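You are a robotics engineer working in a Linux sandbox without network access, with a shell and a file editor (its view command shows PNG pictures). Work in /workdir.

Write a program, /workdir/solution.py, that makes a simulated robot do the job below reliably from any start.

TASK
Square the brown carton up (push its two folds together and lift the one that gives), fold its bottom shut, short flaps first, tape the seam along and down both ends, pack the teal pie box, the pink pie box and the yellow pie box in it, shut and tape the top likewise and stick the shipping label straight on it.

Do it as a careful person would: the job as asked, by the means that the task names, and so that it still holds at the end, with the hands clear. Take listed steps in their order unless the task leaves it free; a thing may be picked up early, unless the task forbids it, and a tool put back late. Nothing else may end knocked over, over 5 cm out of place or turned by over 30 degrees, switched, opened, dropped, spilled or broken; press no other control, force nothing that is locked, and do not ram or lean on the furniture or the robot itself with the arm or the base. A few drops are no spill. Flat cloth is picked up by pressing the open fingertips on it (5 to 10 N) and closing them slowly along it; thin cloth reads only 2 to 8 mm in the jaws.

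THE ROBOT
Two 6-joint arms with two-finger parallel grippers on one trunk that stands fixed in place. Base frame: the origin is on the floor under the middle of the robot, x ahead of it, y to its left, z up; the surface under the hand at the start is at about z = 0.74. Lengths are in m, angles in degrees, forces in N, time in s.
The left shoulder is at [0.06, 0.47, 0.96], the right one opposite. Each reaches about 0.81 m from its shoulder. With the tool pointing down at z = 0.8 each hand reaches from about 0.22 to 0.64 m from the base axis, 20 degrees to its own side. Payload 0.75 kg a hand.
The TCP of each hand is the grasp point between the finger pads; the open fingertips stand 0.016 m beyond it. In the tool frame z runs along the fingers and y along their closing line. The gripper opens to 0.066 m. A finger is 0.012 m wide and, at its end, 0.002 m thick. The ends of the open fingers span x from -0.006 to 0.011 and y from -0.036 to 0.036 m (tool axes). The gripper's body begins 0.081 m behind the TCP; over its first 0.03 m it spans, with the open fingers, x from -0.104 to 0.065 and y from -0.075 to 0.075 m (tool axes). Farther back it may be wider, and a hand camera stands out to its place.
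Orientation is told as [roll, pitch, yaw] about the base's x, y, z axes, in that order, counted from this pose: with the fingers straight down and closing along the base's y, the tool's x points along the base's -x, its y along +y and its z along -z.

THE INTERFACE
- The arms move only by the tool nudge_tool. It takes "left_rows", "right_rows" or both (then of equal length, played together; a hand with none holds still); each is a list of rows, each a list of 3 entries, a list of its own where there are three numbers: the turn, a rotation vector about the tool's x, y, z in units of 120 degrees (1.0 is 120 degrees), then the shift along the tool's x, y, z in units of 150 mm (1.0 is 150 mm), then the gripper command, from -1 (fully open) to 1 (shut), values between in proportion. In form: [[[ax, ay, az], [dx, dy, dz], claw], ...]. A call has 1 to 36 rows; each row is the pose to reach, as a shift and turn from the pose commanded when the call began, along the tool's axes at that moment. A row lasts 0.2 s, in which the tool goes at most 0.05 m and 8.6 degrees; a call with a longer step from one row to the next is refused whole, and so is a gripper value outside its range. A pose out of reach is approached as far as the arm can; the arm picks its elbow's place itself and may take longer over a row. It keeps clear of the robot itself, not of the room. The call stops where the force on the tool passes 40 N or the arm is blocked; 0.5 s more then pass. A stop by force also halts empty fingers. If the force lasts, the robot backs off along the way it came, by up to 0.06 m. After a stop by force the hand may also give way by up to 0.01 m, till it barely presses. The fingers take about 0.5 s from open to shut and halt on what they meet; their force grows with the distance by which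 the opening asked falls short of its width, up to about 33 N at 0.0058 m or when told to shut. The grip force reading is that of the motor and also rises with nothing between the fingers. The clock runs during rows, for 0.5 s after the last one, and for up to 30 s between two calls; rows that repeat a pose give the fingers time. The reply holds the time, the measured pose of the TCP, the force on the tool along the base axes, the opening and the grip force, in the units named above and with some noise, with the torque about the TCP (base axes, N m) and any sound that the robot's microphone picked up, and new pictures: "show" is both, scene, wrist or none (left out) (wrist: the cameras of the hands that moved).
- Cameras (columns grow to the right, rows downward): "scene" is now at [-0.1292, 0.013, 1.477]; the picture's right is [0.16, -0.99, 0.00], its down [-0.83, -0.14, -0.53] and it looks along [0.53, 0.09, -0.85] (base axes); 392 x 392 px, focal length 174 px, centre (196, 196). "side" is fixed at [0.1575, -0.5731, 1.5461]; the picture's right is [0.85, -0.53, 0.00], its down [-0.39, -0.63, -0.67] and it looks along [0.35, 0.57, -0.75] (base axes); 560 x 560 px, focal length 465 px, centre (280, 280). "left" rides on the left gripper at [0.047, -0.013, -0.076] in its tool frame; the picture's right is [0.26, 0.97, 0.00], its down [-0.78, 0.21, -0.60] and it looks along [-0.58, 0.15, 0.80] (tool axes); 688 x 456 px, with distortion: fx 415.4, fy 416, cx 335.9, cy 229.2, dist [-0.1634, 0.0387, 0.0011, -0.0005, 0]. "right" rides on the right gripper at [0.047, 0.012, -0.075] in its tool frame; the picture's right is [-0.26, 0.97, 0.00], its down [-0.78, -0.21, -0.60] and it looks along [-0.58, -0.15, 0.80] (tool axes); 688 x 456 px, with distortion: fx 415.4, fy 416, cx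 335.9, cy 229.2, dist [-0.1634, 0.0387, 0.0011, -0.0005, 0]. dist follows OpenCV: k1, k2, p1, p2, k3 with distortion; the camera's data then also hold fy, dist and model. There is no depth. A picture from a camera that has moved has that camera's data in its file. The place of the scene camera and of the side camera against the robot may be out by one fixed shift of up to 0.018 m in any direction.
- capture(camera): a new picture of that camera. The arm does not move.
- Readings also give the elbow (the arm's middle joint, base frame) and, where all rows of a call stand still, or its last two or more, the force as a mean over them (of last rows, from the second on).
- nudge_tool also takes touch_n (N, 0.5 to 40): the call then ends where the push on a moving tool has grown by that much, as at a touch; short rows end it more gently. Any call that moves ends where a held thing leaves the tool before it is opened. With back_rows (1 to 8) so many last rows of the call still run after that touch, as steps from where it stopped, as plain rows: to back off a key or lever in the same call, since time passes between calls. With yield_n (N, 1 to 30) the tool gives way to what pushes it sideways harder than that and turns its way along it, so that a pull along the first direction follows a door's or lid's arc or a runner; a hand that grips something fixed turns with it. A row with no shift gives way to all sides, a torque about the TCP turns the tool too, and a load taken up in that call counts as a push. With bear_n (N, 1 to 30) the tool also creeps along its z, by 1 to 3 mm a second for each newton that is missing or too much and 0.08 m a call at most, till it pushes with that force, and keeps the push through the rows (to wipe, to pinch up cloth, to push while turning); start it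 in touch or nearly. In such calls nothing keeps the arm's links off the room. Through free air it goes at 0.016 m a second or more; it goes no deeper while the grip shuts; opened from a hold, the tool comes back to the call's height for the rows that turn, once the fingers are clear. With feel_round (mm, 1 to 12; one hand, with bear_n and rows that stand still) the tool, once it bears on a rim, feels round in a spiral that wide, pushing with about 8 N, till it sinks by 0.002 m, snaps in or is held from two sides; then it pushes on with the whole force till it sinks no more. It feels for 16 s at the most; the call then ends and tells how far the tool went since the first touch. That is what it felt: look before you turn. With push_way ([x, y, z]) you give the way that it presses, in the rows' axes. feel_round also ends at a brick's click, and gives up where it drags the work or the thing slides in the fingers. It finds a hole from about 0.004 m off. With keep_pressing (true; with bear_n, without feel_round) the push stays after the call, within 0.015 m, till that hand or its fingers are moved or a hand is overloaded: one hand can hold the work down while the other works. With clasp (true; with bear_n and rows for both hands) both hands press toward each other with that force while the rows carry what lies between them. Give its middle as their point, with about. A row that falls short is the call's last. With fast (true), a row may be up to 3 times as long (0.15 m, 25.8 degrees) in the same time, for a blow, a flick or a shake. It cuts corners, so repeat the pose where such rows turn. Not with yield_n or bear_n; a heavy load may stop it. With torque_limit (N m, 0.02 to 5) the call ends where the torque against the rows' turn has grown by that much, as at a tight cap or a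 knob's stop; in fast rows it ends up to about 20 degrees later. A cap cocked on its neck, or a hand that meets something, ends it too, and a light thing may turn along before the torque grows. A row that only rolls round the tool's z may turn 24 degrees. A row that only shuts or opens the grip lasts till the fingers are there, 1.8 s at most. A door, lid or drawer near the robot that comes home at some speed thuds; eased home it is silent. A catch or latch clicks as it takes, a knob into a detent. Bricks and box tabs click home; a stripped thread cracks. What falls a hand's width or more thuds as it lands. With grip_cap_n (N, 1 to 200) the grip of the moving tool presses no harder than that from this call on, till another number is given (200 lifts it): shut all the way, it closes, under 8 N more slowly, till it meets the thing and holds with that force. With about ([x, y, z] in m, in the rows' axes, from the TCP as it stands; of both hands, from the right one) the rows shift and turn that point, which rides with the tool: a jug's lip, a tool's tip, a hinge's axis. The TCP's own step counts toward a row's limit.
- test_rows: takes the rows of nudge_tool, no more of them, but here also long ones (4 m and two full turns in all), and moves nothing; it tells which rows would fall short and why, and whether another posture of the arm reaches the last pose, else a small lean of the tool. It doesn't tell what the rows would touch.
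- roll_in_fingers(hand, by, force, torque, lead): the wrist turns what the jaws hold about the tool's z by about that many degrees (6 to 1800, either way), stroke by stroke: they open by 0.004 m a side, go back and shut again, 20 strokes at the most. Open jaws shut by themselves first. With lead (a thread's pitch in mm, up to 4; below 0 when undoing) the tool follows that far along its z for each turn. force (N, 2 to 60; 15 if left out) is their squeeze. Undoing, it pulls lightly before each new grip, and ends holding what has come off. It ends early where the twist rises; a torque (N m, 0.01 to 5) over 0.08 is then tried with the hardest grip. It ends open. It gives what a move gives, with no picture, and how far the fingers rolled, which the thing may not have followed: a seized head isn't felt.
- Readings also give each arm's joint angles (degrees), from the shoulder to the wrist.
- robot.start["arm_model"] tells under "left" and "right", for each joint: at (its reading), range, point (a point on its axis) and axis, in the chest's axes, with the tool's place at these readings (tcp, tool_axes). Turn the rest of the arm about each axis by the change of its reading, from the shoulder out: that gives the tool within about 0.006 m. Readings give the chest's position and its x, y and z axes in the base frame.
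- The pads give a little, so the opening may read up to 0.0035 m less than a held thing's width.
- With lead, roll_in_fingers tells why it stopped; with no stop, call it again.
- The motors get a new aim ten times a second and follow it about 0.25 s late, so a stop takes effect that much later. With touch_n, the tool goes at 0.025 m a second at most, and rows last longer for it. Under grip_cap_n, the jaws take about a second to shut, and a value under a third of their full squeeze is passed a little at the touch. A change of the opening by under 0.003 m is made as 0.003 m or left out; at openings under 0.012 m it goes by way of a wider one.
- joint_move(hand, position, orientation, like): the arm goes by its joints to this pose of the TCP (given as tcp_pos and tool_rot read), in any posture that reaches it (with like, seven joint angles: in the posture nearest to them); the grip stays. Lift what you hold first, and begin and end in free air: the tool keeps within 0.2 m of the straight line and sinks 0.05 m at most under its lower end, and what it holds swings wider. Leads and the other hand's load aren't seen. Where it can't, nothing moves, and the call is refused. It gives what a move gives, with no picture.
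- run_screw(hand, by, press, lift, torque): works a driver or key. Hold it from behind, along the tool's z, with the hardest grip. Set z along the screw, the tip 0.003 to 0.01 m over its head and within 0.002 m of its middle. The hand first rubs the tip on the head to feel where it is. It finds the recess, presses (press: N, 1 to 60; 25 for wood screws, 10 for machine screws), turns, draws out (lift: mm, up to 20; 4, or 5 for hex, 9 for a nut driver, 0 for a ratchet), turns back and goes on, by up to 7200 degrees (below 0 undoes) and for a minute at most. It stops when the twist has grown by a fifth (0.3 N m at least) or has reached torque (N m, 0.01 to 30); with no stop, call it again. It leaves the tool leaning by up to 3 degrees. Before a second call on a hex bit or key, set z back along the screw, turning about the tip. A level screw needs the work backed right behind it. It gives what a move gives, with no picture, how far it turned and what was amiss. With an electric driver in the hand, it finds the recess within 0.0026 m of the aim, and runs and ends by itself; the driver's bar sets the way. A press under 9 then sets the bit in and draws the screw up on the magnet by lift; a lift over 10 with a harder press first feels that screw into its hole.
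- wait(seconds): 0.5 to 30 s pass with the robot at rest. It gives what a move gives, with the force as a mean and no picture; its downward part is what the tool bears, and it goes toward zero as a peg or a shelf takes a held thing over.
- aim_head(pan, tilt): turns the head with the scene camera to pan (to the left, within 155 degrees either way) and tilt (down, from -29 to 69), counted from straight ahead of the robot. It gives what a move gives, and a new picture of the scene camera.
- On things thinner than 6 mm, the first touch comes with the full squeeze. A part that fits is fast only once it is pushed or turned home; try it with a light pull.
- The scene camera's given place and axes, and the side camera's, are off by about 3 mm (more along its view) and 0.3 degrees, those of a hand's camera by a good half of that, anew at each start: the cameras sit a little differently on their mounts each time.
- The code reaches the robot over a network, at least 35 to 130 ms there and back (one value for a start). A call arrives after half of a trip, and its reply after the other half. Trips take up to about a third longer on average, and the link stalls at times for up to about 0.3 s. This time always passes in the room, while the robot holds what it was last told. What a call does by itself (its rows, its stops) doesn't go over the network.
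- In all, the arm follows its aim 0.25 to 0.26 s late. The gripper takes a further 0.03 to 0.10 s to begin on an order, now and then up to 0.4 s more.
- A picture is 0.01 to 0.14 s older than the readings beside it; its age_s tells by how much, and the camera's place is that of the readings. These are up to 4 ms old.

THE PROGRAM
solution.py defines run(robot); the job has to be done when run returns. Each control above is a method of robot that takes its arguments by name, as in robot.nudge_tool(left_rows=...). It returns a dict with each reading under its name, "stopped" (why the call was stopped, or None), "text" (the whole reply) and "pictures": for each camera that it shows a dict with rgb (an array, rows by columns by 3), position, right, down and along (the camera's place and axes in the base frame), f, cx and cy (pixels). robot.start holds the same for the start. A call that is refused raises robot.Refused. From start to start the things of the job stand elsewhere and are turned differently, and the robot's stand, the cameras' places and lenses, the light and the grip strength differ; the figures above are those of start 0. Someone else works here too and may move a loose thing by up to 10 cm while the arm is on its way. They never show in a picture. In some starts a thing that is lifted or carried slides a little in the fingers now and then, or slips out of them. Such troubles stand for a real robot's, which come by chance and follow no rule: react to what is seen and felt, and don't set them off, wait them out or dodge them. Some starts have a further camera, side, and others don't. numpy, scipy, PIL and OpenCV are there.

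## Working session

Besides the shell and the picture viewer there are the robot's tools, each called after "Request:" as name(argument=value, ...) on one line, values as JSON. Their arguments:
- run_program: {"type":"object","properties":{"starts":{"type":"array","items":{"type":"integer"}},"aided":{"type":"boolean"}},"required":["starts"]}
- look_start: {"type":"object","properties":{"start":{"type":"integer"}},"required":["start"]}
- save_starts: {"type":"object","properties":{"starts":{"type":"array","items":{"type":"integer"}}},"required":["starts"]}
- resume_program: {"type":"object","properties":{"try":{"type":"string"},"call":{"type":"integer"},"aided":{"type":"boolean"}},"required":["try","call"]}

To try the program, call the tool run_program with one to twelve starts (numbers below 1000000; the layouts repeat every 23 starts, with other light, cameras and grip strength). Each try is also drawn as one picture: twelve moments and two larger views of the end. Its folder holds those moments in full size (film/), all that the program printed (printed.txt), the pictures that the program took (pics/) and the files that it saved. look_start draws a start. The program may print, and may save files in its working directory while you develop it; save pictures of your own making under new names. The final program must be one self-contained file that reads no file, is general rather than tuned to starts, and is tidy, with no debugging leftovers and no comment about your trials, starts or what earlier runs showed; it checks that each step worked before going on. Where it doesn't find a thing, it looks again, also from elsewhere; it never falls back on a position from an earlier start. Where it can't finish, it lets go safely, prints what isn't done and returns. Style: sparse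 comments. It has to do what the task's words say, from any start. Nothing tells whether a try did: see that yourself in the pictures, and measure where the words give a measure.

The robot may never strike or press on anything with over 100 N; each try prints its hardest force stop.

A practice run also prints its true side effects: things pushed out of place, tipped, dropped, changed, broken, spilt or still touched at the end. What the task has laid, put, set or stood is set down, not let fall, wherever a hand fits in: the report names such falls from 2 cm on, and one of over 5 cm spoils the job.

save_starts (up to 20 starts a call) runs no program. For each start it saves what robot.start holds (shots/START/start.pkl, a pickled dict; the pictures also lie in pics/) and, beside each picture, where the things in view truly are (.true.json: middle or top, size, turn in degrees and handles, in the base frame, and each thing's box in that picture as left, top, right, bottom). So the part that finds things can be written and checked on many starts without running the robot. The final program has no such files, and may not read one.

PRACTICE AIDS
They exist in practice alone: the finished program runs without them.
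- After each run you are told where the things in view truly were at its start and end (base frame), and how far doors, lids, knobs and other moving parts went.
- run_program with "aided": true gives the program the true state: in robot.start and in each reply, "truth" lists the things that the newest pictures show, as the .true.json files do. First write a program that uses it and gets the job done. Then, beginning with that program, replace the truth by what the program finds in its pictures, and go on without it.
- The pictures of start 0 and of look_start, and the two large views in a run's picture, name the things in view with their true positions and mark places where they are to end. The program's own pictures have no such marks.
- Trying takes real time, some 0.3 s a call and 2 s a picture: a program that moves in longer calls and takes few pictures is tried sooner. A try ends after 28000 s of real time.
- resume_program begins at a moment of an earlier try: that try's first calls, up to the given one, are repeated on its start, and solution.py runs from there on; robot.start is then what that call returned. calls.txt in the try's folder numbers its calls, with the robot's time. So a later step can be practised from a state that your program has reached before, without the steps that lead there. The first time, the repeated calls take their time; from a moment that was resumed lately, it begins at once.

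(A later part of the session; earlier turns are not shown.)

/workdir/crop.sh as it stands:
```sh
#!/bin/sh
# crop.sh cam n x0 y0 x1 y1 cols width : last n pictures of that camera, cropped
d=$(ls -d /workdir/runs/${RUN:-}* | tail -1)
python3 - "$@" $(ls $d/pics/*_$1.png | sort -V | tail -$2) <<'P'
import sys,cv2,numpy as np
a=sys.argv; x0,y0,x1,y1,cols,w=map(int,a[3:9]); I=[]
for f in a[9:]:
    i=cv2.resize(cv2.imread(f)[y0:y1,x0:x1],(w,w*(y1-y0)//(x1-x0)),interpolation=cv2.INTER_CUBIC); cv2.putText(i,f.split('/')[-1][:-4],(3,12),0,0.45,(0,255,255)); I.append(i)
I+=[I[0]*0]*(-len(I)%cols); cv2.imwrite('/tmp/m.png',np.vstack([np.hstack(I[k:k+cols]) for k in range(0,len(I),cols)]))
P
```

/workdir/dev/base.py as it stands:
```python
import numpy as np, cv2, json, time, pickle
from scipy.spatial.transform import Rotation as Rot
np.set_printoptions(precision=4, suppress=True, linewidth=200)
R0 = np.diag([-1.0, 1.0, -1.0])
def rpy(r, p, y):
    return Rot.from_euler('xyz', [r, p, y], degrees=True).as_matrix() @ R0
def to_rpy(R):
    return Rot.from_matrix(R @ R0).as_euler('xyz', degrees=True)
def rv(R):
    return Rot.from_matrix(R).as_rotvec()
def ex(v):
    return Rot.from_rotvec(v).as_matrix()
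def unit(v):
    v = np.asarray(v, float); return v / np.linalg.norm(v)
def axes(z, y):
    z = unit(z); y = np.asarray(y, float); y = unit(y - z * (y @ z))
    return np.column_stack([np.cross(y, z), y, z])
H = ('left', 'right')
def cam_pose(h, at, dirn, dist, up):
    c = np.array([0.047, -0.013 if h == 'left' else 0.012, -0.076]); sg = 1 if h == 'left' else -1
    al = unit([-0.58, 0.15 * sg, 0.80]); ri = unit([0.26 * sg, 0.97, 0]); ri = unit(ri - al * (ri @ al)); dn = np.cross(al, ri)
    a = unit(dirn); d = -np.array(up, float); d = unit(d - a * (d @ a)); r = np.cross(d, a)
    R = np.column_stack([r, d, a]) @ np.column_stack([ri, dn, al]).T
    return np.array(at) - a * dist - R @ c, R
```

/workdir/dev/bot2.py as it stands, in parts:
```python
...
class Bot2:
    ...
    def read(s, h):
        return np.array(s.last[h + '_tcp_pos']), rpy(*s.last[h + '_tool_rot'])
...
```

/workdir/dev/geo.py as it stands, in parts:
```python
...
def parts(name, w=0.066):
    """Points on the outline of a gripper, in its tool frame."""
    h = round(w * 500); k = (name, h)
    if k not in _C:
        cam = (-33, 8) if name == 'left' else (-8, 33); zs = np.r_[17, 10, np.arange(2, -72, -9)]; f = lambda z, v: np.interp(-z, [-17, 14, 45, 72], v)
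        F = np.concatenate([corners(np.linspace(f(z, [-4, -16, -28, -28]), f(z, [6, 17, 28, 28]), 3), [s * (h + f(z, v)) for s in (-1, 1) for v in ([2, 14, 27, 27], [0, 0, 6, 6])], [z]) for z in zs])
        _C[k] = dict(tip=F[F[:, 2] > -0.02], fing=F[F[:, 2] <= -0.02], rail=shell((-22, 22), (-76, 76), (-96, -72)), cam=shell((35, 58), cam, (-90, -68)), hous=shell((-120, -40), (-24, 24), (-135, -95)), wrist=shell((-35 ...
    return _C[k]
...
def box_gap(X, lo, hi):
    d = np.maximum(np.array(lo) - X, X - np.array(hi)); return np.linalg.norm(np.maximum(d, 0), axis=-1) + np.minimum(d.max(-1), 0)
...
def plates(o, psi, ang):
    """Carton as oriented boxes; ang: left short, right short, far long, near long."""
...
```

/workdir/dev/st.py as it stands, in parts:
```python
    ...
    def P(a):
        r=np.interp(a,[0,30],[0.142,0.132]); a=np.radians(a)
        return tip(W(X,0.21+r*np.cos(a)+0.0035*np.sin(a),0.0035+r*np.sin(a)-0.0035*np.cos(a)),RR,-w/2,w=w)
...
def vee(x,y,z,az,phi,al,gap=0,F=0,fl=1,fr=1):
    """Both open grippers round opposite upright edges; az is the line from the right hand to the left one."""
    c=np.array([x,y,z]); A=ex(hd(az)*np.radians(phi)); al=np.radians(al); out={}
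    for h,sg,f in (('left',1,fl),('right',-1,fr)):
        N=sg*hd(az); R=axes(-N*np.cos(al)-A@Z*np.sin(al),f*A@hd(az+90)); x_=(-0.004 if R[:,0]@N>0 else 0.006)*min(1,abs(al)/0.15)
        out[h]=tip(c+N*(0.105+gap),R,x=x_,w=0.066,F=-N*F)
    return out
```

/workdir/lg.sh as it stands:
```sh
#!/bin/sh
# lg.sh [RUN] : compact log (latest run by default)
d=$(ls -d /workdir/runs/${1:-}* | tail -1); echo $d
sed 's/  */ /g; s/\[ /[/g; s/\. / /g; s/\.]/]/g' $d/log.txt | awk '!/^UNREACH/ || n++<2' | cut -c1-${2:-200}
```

Request:
resume_program(try="049_start22", call=267, aided=true)

```text
start 22: the program ran to its end; ended at 346 s after 26 calls; force stops 0; side effects: none; picture: runs/054_start22/film.png
truly, at the start (base frame, m): brown carton middle [0.465, -0.065, 0.742], turned -90.0 degrees; pie box middle [0.43, 0.125, 0.762], turned 0.0 degrees; brown carton inside top [0.42, -0.065, 0.818], turned -90.0 degrees; pie box middle [0.43, 0.205, 0.762], turned 0.0 degrees; pie box middle [0.43, 0.285, 0.762], turned 0.0 degrees; shipping label middle [0.62, 0.16, 0.815], turned -90.0 degrees; order tray middle [0.43, 0.205, 0.745], turned -90.0 degrees; brown carton left bottom flap middle [0.38, -0.035, 0.748], turned to 0.0 degrees (shut 90.0, open 0.0); brown carton front bottom flap middle [0.376, -0.065, 0.742], turned to 0.0 degrees (shut 90.0, open 0.0); brown carton back bottom flap middle [0.376, -0.215, 0.751], turned to 0.0 degrees (shut 90.0, open 0.0); brown carton left wall middle [0.465, -0.035, 0.748], turned to 2.0 degrees (shut 90.0, open 0.0); brown carton right bottom flap middle [0.38, -0.245, 0.744], turned to -0.0 degrees (shut 90.0, open 0.0); brown carton back wall middle [0.465, -0.215, 0.751], turned to 178.0 degrees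 (shut 90.0, open 0.0); brown carton right wall middle [0.465, -0.245, 0.744], turned to 2.0 degrees (shut 90.0, open 0.0); label feeder middle [0.646, 0.16, 0.777], turned -90.0 degrees; brown carton left top flap middle [0.55, -0.035, 0.748], turned to 0.0 degrees (shut 90.0, open 0.0)
truly, at the end (base frame, m): brown carton middle [0.462, -0.139, 0.792], turned -112.0 degrees; pie box middle [0.43, 0.125, 0.762], turned 0.0 degrees; pie box middle [0.43, 0.205, 0.762], turned 0.0 degrees; pie box middle [0.43, 0.285, 0.762], turned 0.0 degrees; shipping label middle [0.62, 0.16, 0.815], turned -90.0 degrees; brown carton right top flap middle [0.35, -0.213, 0.877], turned to -0.0 degrees (shut 90.0, open 0.0); brown carton left top flap middle [0.429, -0.015, 0.877], turned to 1.5 degrees (shut 90.0, open 0.0); brown carton front top flap middle [0.462, -0.139, 0.881], turned to 0.1 degrees (shut 90.0, open 0.0); brown carton back top flap middle [0.317, -0.088, 0.881], turned to -0.0 degrees (shut 90.0, open 0.0); brown carton right wall middle [0.35, -0.213, 0.792], turned to 87.4 degrees (shut 90.0, open 0.0); brown carton left wall middle [0.429, -0.014, 0.792], turned to 87.4 degrees (shut 90.0, open 0.0); brown carton back wall middle [0.317, -0.088, 0.792], turned to 92.6 degrees (shut 90.0, open 0.0); brown carton right bottom flap middle [0.363, -0.177, 0.746], turned to 89.9 degrees (shut 90.0, open 0.0); brown carton left bottom flap middle [0.417, -0.05, 0.746], turned to 89.9 degrees (shut 90.0, open 0.0); brown carton front bottom flap middle [0.427, -0.125, 0.742], turned to 90.2 degrees (shut 90.0, open 0.0); brown carton back bottom flap middle [0.353, -0.102, 0.742], turned to 90.2 degrees (shut 90.0, open 0.0)
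truly, parts that move: brown carton left bottom flap turns from 90 (shut) to 0 (open) degrees: 0 at the start, 0 to 90 on the way, 89.9 at the end; brown carton front bottom flap turns from 90 (shut) to 0 (open) degrees: 0 at the start, 0 to 90.3 on the way, 90.2 at the end; brown carton back bottom flap turns from 90 (shut) to 0 (open) degrees: 0 at the start, 0 to 90.3 on the way, 90.2 at the end; brown carton left wall turns from 90 (shut) to 0 (open) degrees: 2 at the start, 2 to 87.4 on the way, 87.4 at the end; brown carton right bottom flap turns from 90 (shut) to 0 (open) degrees: -0 at the start, -0 to 90 on the way, 89.9 at the end; brown carton back wall turns from 90 (shut) to 0 (open) degrees: 178 at the start, 92.6 to 178 on the way, 92.6 at the end; brown carton right wall turns from 90 (shut) to 0 (open) degrees: 2 at the start, 2 to 87.4 on the way, 87.4 at the end; brown carton left top flap turns from 90 (shut) to 0 (open) degrees: 0 at the start, 0 to 1.5 on the way, 1.5 at the end
```

```bash
cd /workdir; ./lg.sh "" 120 | sed 's/ th 8.*//'; ./crop.sh side 8 110 130 410 430 4 330
```

```text
/workdir/runs/054_start22
 pose [0.3854 -0.127 0.8663] a [-0.85 0.53 0 ] c [0 0 -1]
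JUMP 0 5 [array([63., 17., 112., 18., -9., -17]), array([9., 33., 84., 53., 91., 59])]
clasp c275 l p [0.325 -0.023 0.834] dp [-0.3 -1.8 0.2] dq [0.1 0.1 -0.4 0.3 0.4 -0.4] F [-9 17 5] w 0.0661 q [63 32 111 
clasp c275 r p [0.447 -0.234 0.833] dp [0.8 -0.4 0.6] dq [0 -0.1 -0.3 -0.4 0.1 0 ] F [13 -7 -4] w 0.0661 q [10 43 87 54 
0 c276 l p [0.323 -0.023 0.851] dp [-2.1 -1.3 -4.1] dq [0.2 0.6 -0.1 -0.2 -0.4 0.2] F [-2 -0 -8] w 0.0661
0 c276 r p [0.446 -0.232 0.853] dp [-0.3 1.1 -0.2] dq [0.3 -0.1 -0.3 -0.7 -0.1 0.6] F [6 -10 -4] w 0.0661
 pose [0.3833 -0.1265 0.8862] a [-0.86 0.52 -0.01] c [0 -0.02 -1 ]
1 c278 l p [0.357 0.007 0.928] dp [-7.2 -3.4 -1.4] dq [0.8 0 0.3 0.2 -0.1 -0.3] F [-9 16 2] w 0.0661
1 c278 r p [0.405 -0.231 0.924] dp [-1 0.1 -2.9] dq [0.2 -0.1 -0.1 -1.1 -0.7 -0.2] F [10 -11 -6] w 0.0661
 pose [0.3802 -0.1127 0.9653] a [-0.64 0.77 0 ] c [0 0.01 -1 ]
2 c280 l p [0.357 0.005 0.927] dp [-6.8 -4.7 -2.7] dq [0.9 0.2 -0.1 -0.1 0.3 0.2] F [-7 12 2] w 0.0661
2 c280 r p [0.41 -0.231 0.93 ] dp [4.1 -1.1 0.2] dq [-0.3 -0.1 0.2 0.9 -0.6 0.1] F [-5 -7 4] w 0.0661
 pose [0.3424 -0.1237 0.928 ] a [-0.19 0.84 -0.51] c [0.98 0.22 0 ]
3 c283 l p [0.369 0.013 0.926] dp [5.8 2.2 -1.1] dq [-0.5 0.3 -0.2 0.4 0.1 0.1] F [7 3 -7] w 0.0661
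3 c283 r p [0.407 -0.226 0.933] dp [0.6 4.2 4.2] dq [0.5 0.1 -0 1.6 0.6 0 ] F [8 -8 -6] w 0.0661
 pose [0.3895 -0.1102 0.8837] a [0.36 0.93 -0.04] c [-0.02 0.05 1 ]
4 c285 l p [0.368 0.012 0.856] dp [4.1 1.1 1.2] dq [-0.4 0 -0.2 0.4 0.1 0.2] F [-6 15 2] w 0.0661
4 c285 r p [0.403 -0.227 0.858] dp [-2.7 2.4 1.4] dq [0.2 0 0.3 0.8 0.6 -0.2] F [7 -8 -6] w 0.0661
 pose [0.3873 -0.1115 0.8027] a [0.37 0.93 -0.01] c [-0.02 0.02 1 ]
5 c287 l p [0.373 0.011 0.845] dp [9.4 0.3 10.5] dq [-0.9 -0.6 -0.6 -0 -0.6 1.1] F [-8 21 12] w 0.0661
5 c287 r p [0.407 -0.227 0.845] dp [0.8 2.2 8.4] dq [-0.3 -0.4 0.3 1.9 1.5 0.1] F [-6 -17 14] w 0.0661
 pose [0.3909 -0.1109 0.7923] a [0.38 0.93 0 ] c [0 -0 1]
 pose [0.3897 -0.1135 0.7923] a [0.37 0.93 0 ] c [-0 0 1]
KEEP P call 293
```

View /tmp/m.png

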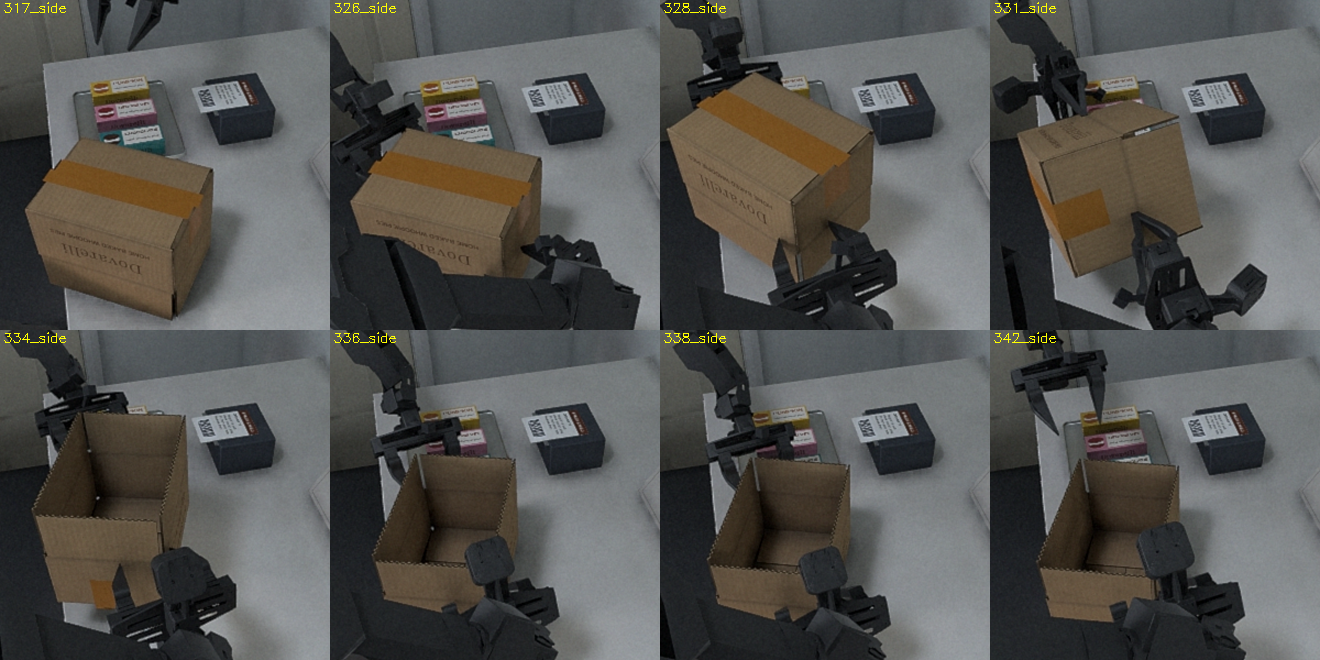

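```bash
cd /workdir
cat > /tmp/p.py <<'E'
exec(''.join(open('/workdir/dev/%s.py'%f).read() for f in('base','kin','geo')))
from scipy.optimize import minimize
Z=np.array([0,0,1.]); o=np.array([0,0,0.8428]); pl=plates(o,0,(0,0,0,0)); P=parts('left',0.052)
def R_(lam,tilt): return ex([0,np.radians(-tilt),0])@axes([0,-np.sin(np.radians(lam)),-np.cos(np.radians(lam))],[1,0,0])
def clear(tip,R):
    out={}
    for k,X in P.items():
        W=tip+(X-[0,0,0.017])@R.T; out[k]=min(box_gap((W-c)@A,lo,hi).min() for c,A,lo,hi in pl.values())
    return out
print(R_(24,25).round(2))
for s,tilt in ((0,0),(0.056,25),(0.056,30),(-0.056,-25)):
  for z in (0.775,0.78,0.785,0.79,0.795):
    best=max((min(clear(np.array([s,y,z]),R_(l,tilt)).values()),l,y) for l in range(16,34,2) for y in np.arange(-0.05,-0.01,0.002))
    print(s,tilt,z,np.round(best,4),{k:round(v*1e3) for k,v in clear(np.array([s,best[2],z]),R_(best[1],tilt)).items()})
E
python3 /tmp/p.py
```

```text
[[ 0.17  0.91  0.39]
 [ 0.91  0.   -0.41]
 [-0.37  0.42 -0.83]]
0 0 0.775 [ 0.0028 22.     -0.04  ] {'tip': 31, 'fing': 32, 'rail': 29, 'cam': 21, 'hous': 3, 'wrist': 18}
0 0 0.78 [ 0.006 30.    -0.048] {'tip': 24, 'fing': 30, 'rail': 29, 'cam': 19, 'hous': 6, 'wrist': 6}
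0 0 0.785 [ 0.0085 24.     -0.03  ] {'tip': 41, 'fing': 44, 'rail': 29, 'cam': 8, 'hous': 9, 'wrist': 9}
0 0 0.79 [ 0.0124 26.     -0.038 ] {'tip': 33, 'fing': 37, 'rail': 29, 'cam': 14, 'hous': 12, 'wrist': 12}
0 0 0.795 [ 0.0157 26.     -0.042 ] {'tip': 29, 'fing': 33, 'rail': 29, 'cam': 18, 'hous': 16, 'wrist': 17}
0.056 25 0.775 [ 0.0004 26.     -0.02  ] {'tip': 21, 'fing': 19, 'rail': 10, 'cam': 1, 'hous': 0, 'wrist': 0}
0.056 25 0.78 [ 0.0005 24.     -0.028 ] {'tip': 22, 'fing': 20, 'rail': 11, 'cam': 6, 'hous': 0, 'wrist': 1}
0.056 25 0.785 [ 0.0006 20.     -0.018 ] {'tip': 23, 'fing': 22, 'rail': 12, 'cam': 2, 'hous': 1, 'wrist': 1}
0.056 25 0.79 [ 0.0015 32.     -0.048 ] {'tip': 20, 'fing': 17, 'rail': 7, 'cam': 17, 'hous': 2, 'wrist': 2}
0.056 25 0.795 [ 0.0024 22.     -0.03  ] {'tip': 22, 'fing': 21, 'rail': 12, 'cam': 11, 'hous': 2, 'wrist': 7}
0.056 30 0.775 [ 0.0002 24.     -0.028 ] {'tip': 24, 'fing': 25, 'rail': 19, 'cam': 6, 'hous': 0, 'wrist': 1}
0.056 30 0.78 [ 0.0002 24.     -0.028 ] {'tip': 24, 'fing': 25, 'rail': 19, 'cam': 6, 'hous': 0, 'wrist': 1}
0.056 30 0.785 [ 0.0004 26.     -0.02  ] {'tip': 23, 'fing': 25, 'rail': 18, 'cam': 1, 'hous': 0, 'wrist': 0}
0.056 30 0.79 [ 0.0005 24.     -0.028 ] {'tip': 24, 'fing': 25, 'rail': 19, 'cam': 6, 'hous': 0, 'wrist': 1}
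0.056 30 0.795 [ 0.0011 28.     -0.038 ] {'tip': 23, 'fing': 24, 'rail': 17, 'cam': 12, 'hous': 1, 'wrist': 1}
-0.056 -25 0.775 [ 0.0004 26.     -0.02  ] {'tip': 21, 'fing': 19, 'rail': 10, 'cam': 1, 'hous': 0, 'wrist': 0}
-0.056 -25 0.78 [ 0.0005 24.     -0.028 ] {'tip': 22, 'fing': 20, 'rail': 11, 'cam': 6, 'hous': 0, 'wrist': 1}
-0.056 -25 0.785 [ 0.0006 20.     -0.018 ] {'tip': 23, 'fing': 22, 'rail': 12, 'cam': 2, 'hous': 1, 'wrist': 1}
-0.056 -25 0.79 [ 0.0015 32.     -0.048 ] {'tip': 20, 'fing': 17, 'rail': 7, 'cam': 17, 'hous': 2, 'wrist': 2}
-0.056 -25 0.795 [ 0.0024 22.     -0.03  ] {'tip': 22, 'fing': 21, 'rail': 12, 'cam': 11, 'hous': 2, 'wrist': 7}
```

```bash
cd /workdir; cat > /tmp/p.py <<'E'
exec(''.join(open('/workdir/dev/%s.py'%f).read() for f in('base','kin','geo')))
Z=np.array([0,0,1.]); o=np.array([0,0,0.8428]); P=parts('left',0.054)
def R_(lam,tilt): return ex([0,np.radians(-tilt),0])@axes([0,-np.sin(np.radians(lam)),-np.cos(np.radians(lam))],[1,0,0])
def clear(tip,R):
    out={}
    for k,X in P.items():
        W=tip+(X-[0,0,0.017])@R.T; out[k]=min(box_gap((W-c)@A,lo,np.add(hi,[0,0,0.05])).min() for c,A,lo,hi in pl.values())
    return out
for sp in (-25,-35,-45):
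  pl=plates(o,0,(0,0,sp,0))
  for s,tilt,z in ((0,0,0.768),(0.02,0,0.77),(0.056,25,0.778),(0.05,18,0.776)):
    best=max((min(clear(np.array([s,y,z]),R_(l,tilt)).values()),l,y) for l in range(0,30,3) for y in np.arange(-0.045,0.01,0.004))
    print(sp,s,tilt,z,np.round(best,4),{k:round(v*1e3) for k,v in clear(np.array([s,best[2],z]),R_(best[1],tilt)).items()})
E
python3 /tmp/p.py
```

```text
-25 0 0 0.768 [ 0.0077 24.     -0.041 ] {'tip': 30, 'fing': 33, 'rail': 29, 'cam': 19, 'hous': 8, 'wrist': 10}
-25 0.02 0 0.77 [ 0.009 24.    -0.037] {'tip': 34, 'fing': 31, 'rail': 9, 'cam': 15, 'hous': 11, 'wrist': 9}
-25 0.056 25 0.778 [ 0.0014 21.     -0.029 ] {'tip': 21, 'fing': 20, 'rail': 12, 'cam': 12, 'hous': 1, 'wrist': 4}
-25 0.05 18 0.776 [ 0.0042 21.     -0.029 ] {'tip': 23, 'fing': 19, 'rail': 6, 'cam': 12, 'hous': 4, 'wrist': 4}
-35 0 0 0.768 [ 0.0143 21.     -0.037 ] {'tip': 34, 'fing': 34, 'rail': 29, 'cam': 20, 'hous': 14, 'wrist': 17}
-35 0.02 0 0.77 [ 0.009 24.    -0.037] {'tip': 34, 'fing': 31, 'rail': 9, 'cam': 15, 'hous': 24, 'wrist': 9}
-35 0.056 25 0.778 [ 0.0075 18.     -0.025 ] {'tip': 22, 'fing': 21, 'rail': 13, 'cam': 12, 'hous': 7, 'wrist': 9}
-35 0.05 18 0.776 [ 0.0075 15.     -0.017 ] {'tip': 24, 'fing': 20, 'rail': 8, 'cam': 8, 'hous': 10, 'wrist': 14}
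-45 0 0 0.768 [ 0.0224 21.     -0.045 ] {'tip': 26, 'fing': 26, 'rail': 29, 'cam': 28, 'hous': 22, 'wrist': 23}
-45 0.02 0 0.77 [ 0.009 24.    -0.037] {'tip': 34, 'fing': 31, 'rail': 9, 'cam': 15, 'hous': 37, 'wrist': 9}
-45 0.056 25 0.778 [ 0.0125 18.     -0.033 ] {'tip': 22, 'fing': 21, 'rail': 13, 'cam': 20, 'hous': 13, 'wrist': 15}
-45 0.05 18 0.776 [ 0.0088  9.     -0.009 ] {'tip': 24, 'fing': 21, 'rail': 9, 'cam': 10, 'hous': 10, 'wrist': 23}
```

```bash
cd /workdir; ls dev; wc -l dev/base.py dev/kin.py dev/vis.py dev/bot3.py dev/st.py; cat x.sh
```

```text
base.py
body.py
bot2.py
bot3.py
cal1.py
cal2.py
dry.py
drytruth.txt
e1.py
e10.py
e11.py
e12.py
e13.py
e14.py
e15.py
e16.py
e17.py
e18.py
e19.py
e2.py
e20.py
e21.py
e22.py
e23.py
e24.py
e25.py
e26.py
e27.py
e28.py
e29.py
e3.py
e30.py
e31.py
e32.py
e33.py
e34.py
e35.py
e36.py
e37.py
e38.py
e39.py
e4.py
e40.py
e5.py
e6.py
e7.py
e8.py
e9.py
geo.py
gun.py
id4.py
ident.py
ident2.py
ident3.py
kin.py
lay.py
mont.py
ortho.py
plan1.py
plan2.py
plan3.py
st.py
vis.py
   24 dev/base.py
   35 dev/kin.py
   27 dev/vis.py
  171 dev/bot3.py
  229 dev/st.py
  486 total
#!/bin/sh
cd /workdir; ./mk.sh dev/base.py dev/kin.py dev/vis.py dev/bot3.py "$@"; python3 dev/dry.py 2>&1 | tail -40
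```

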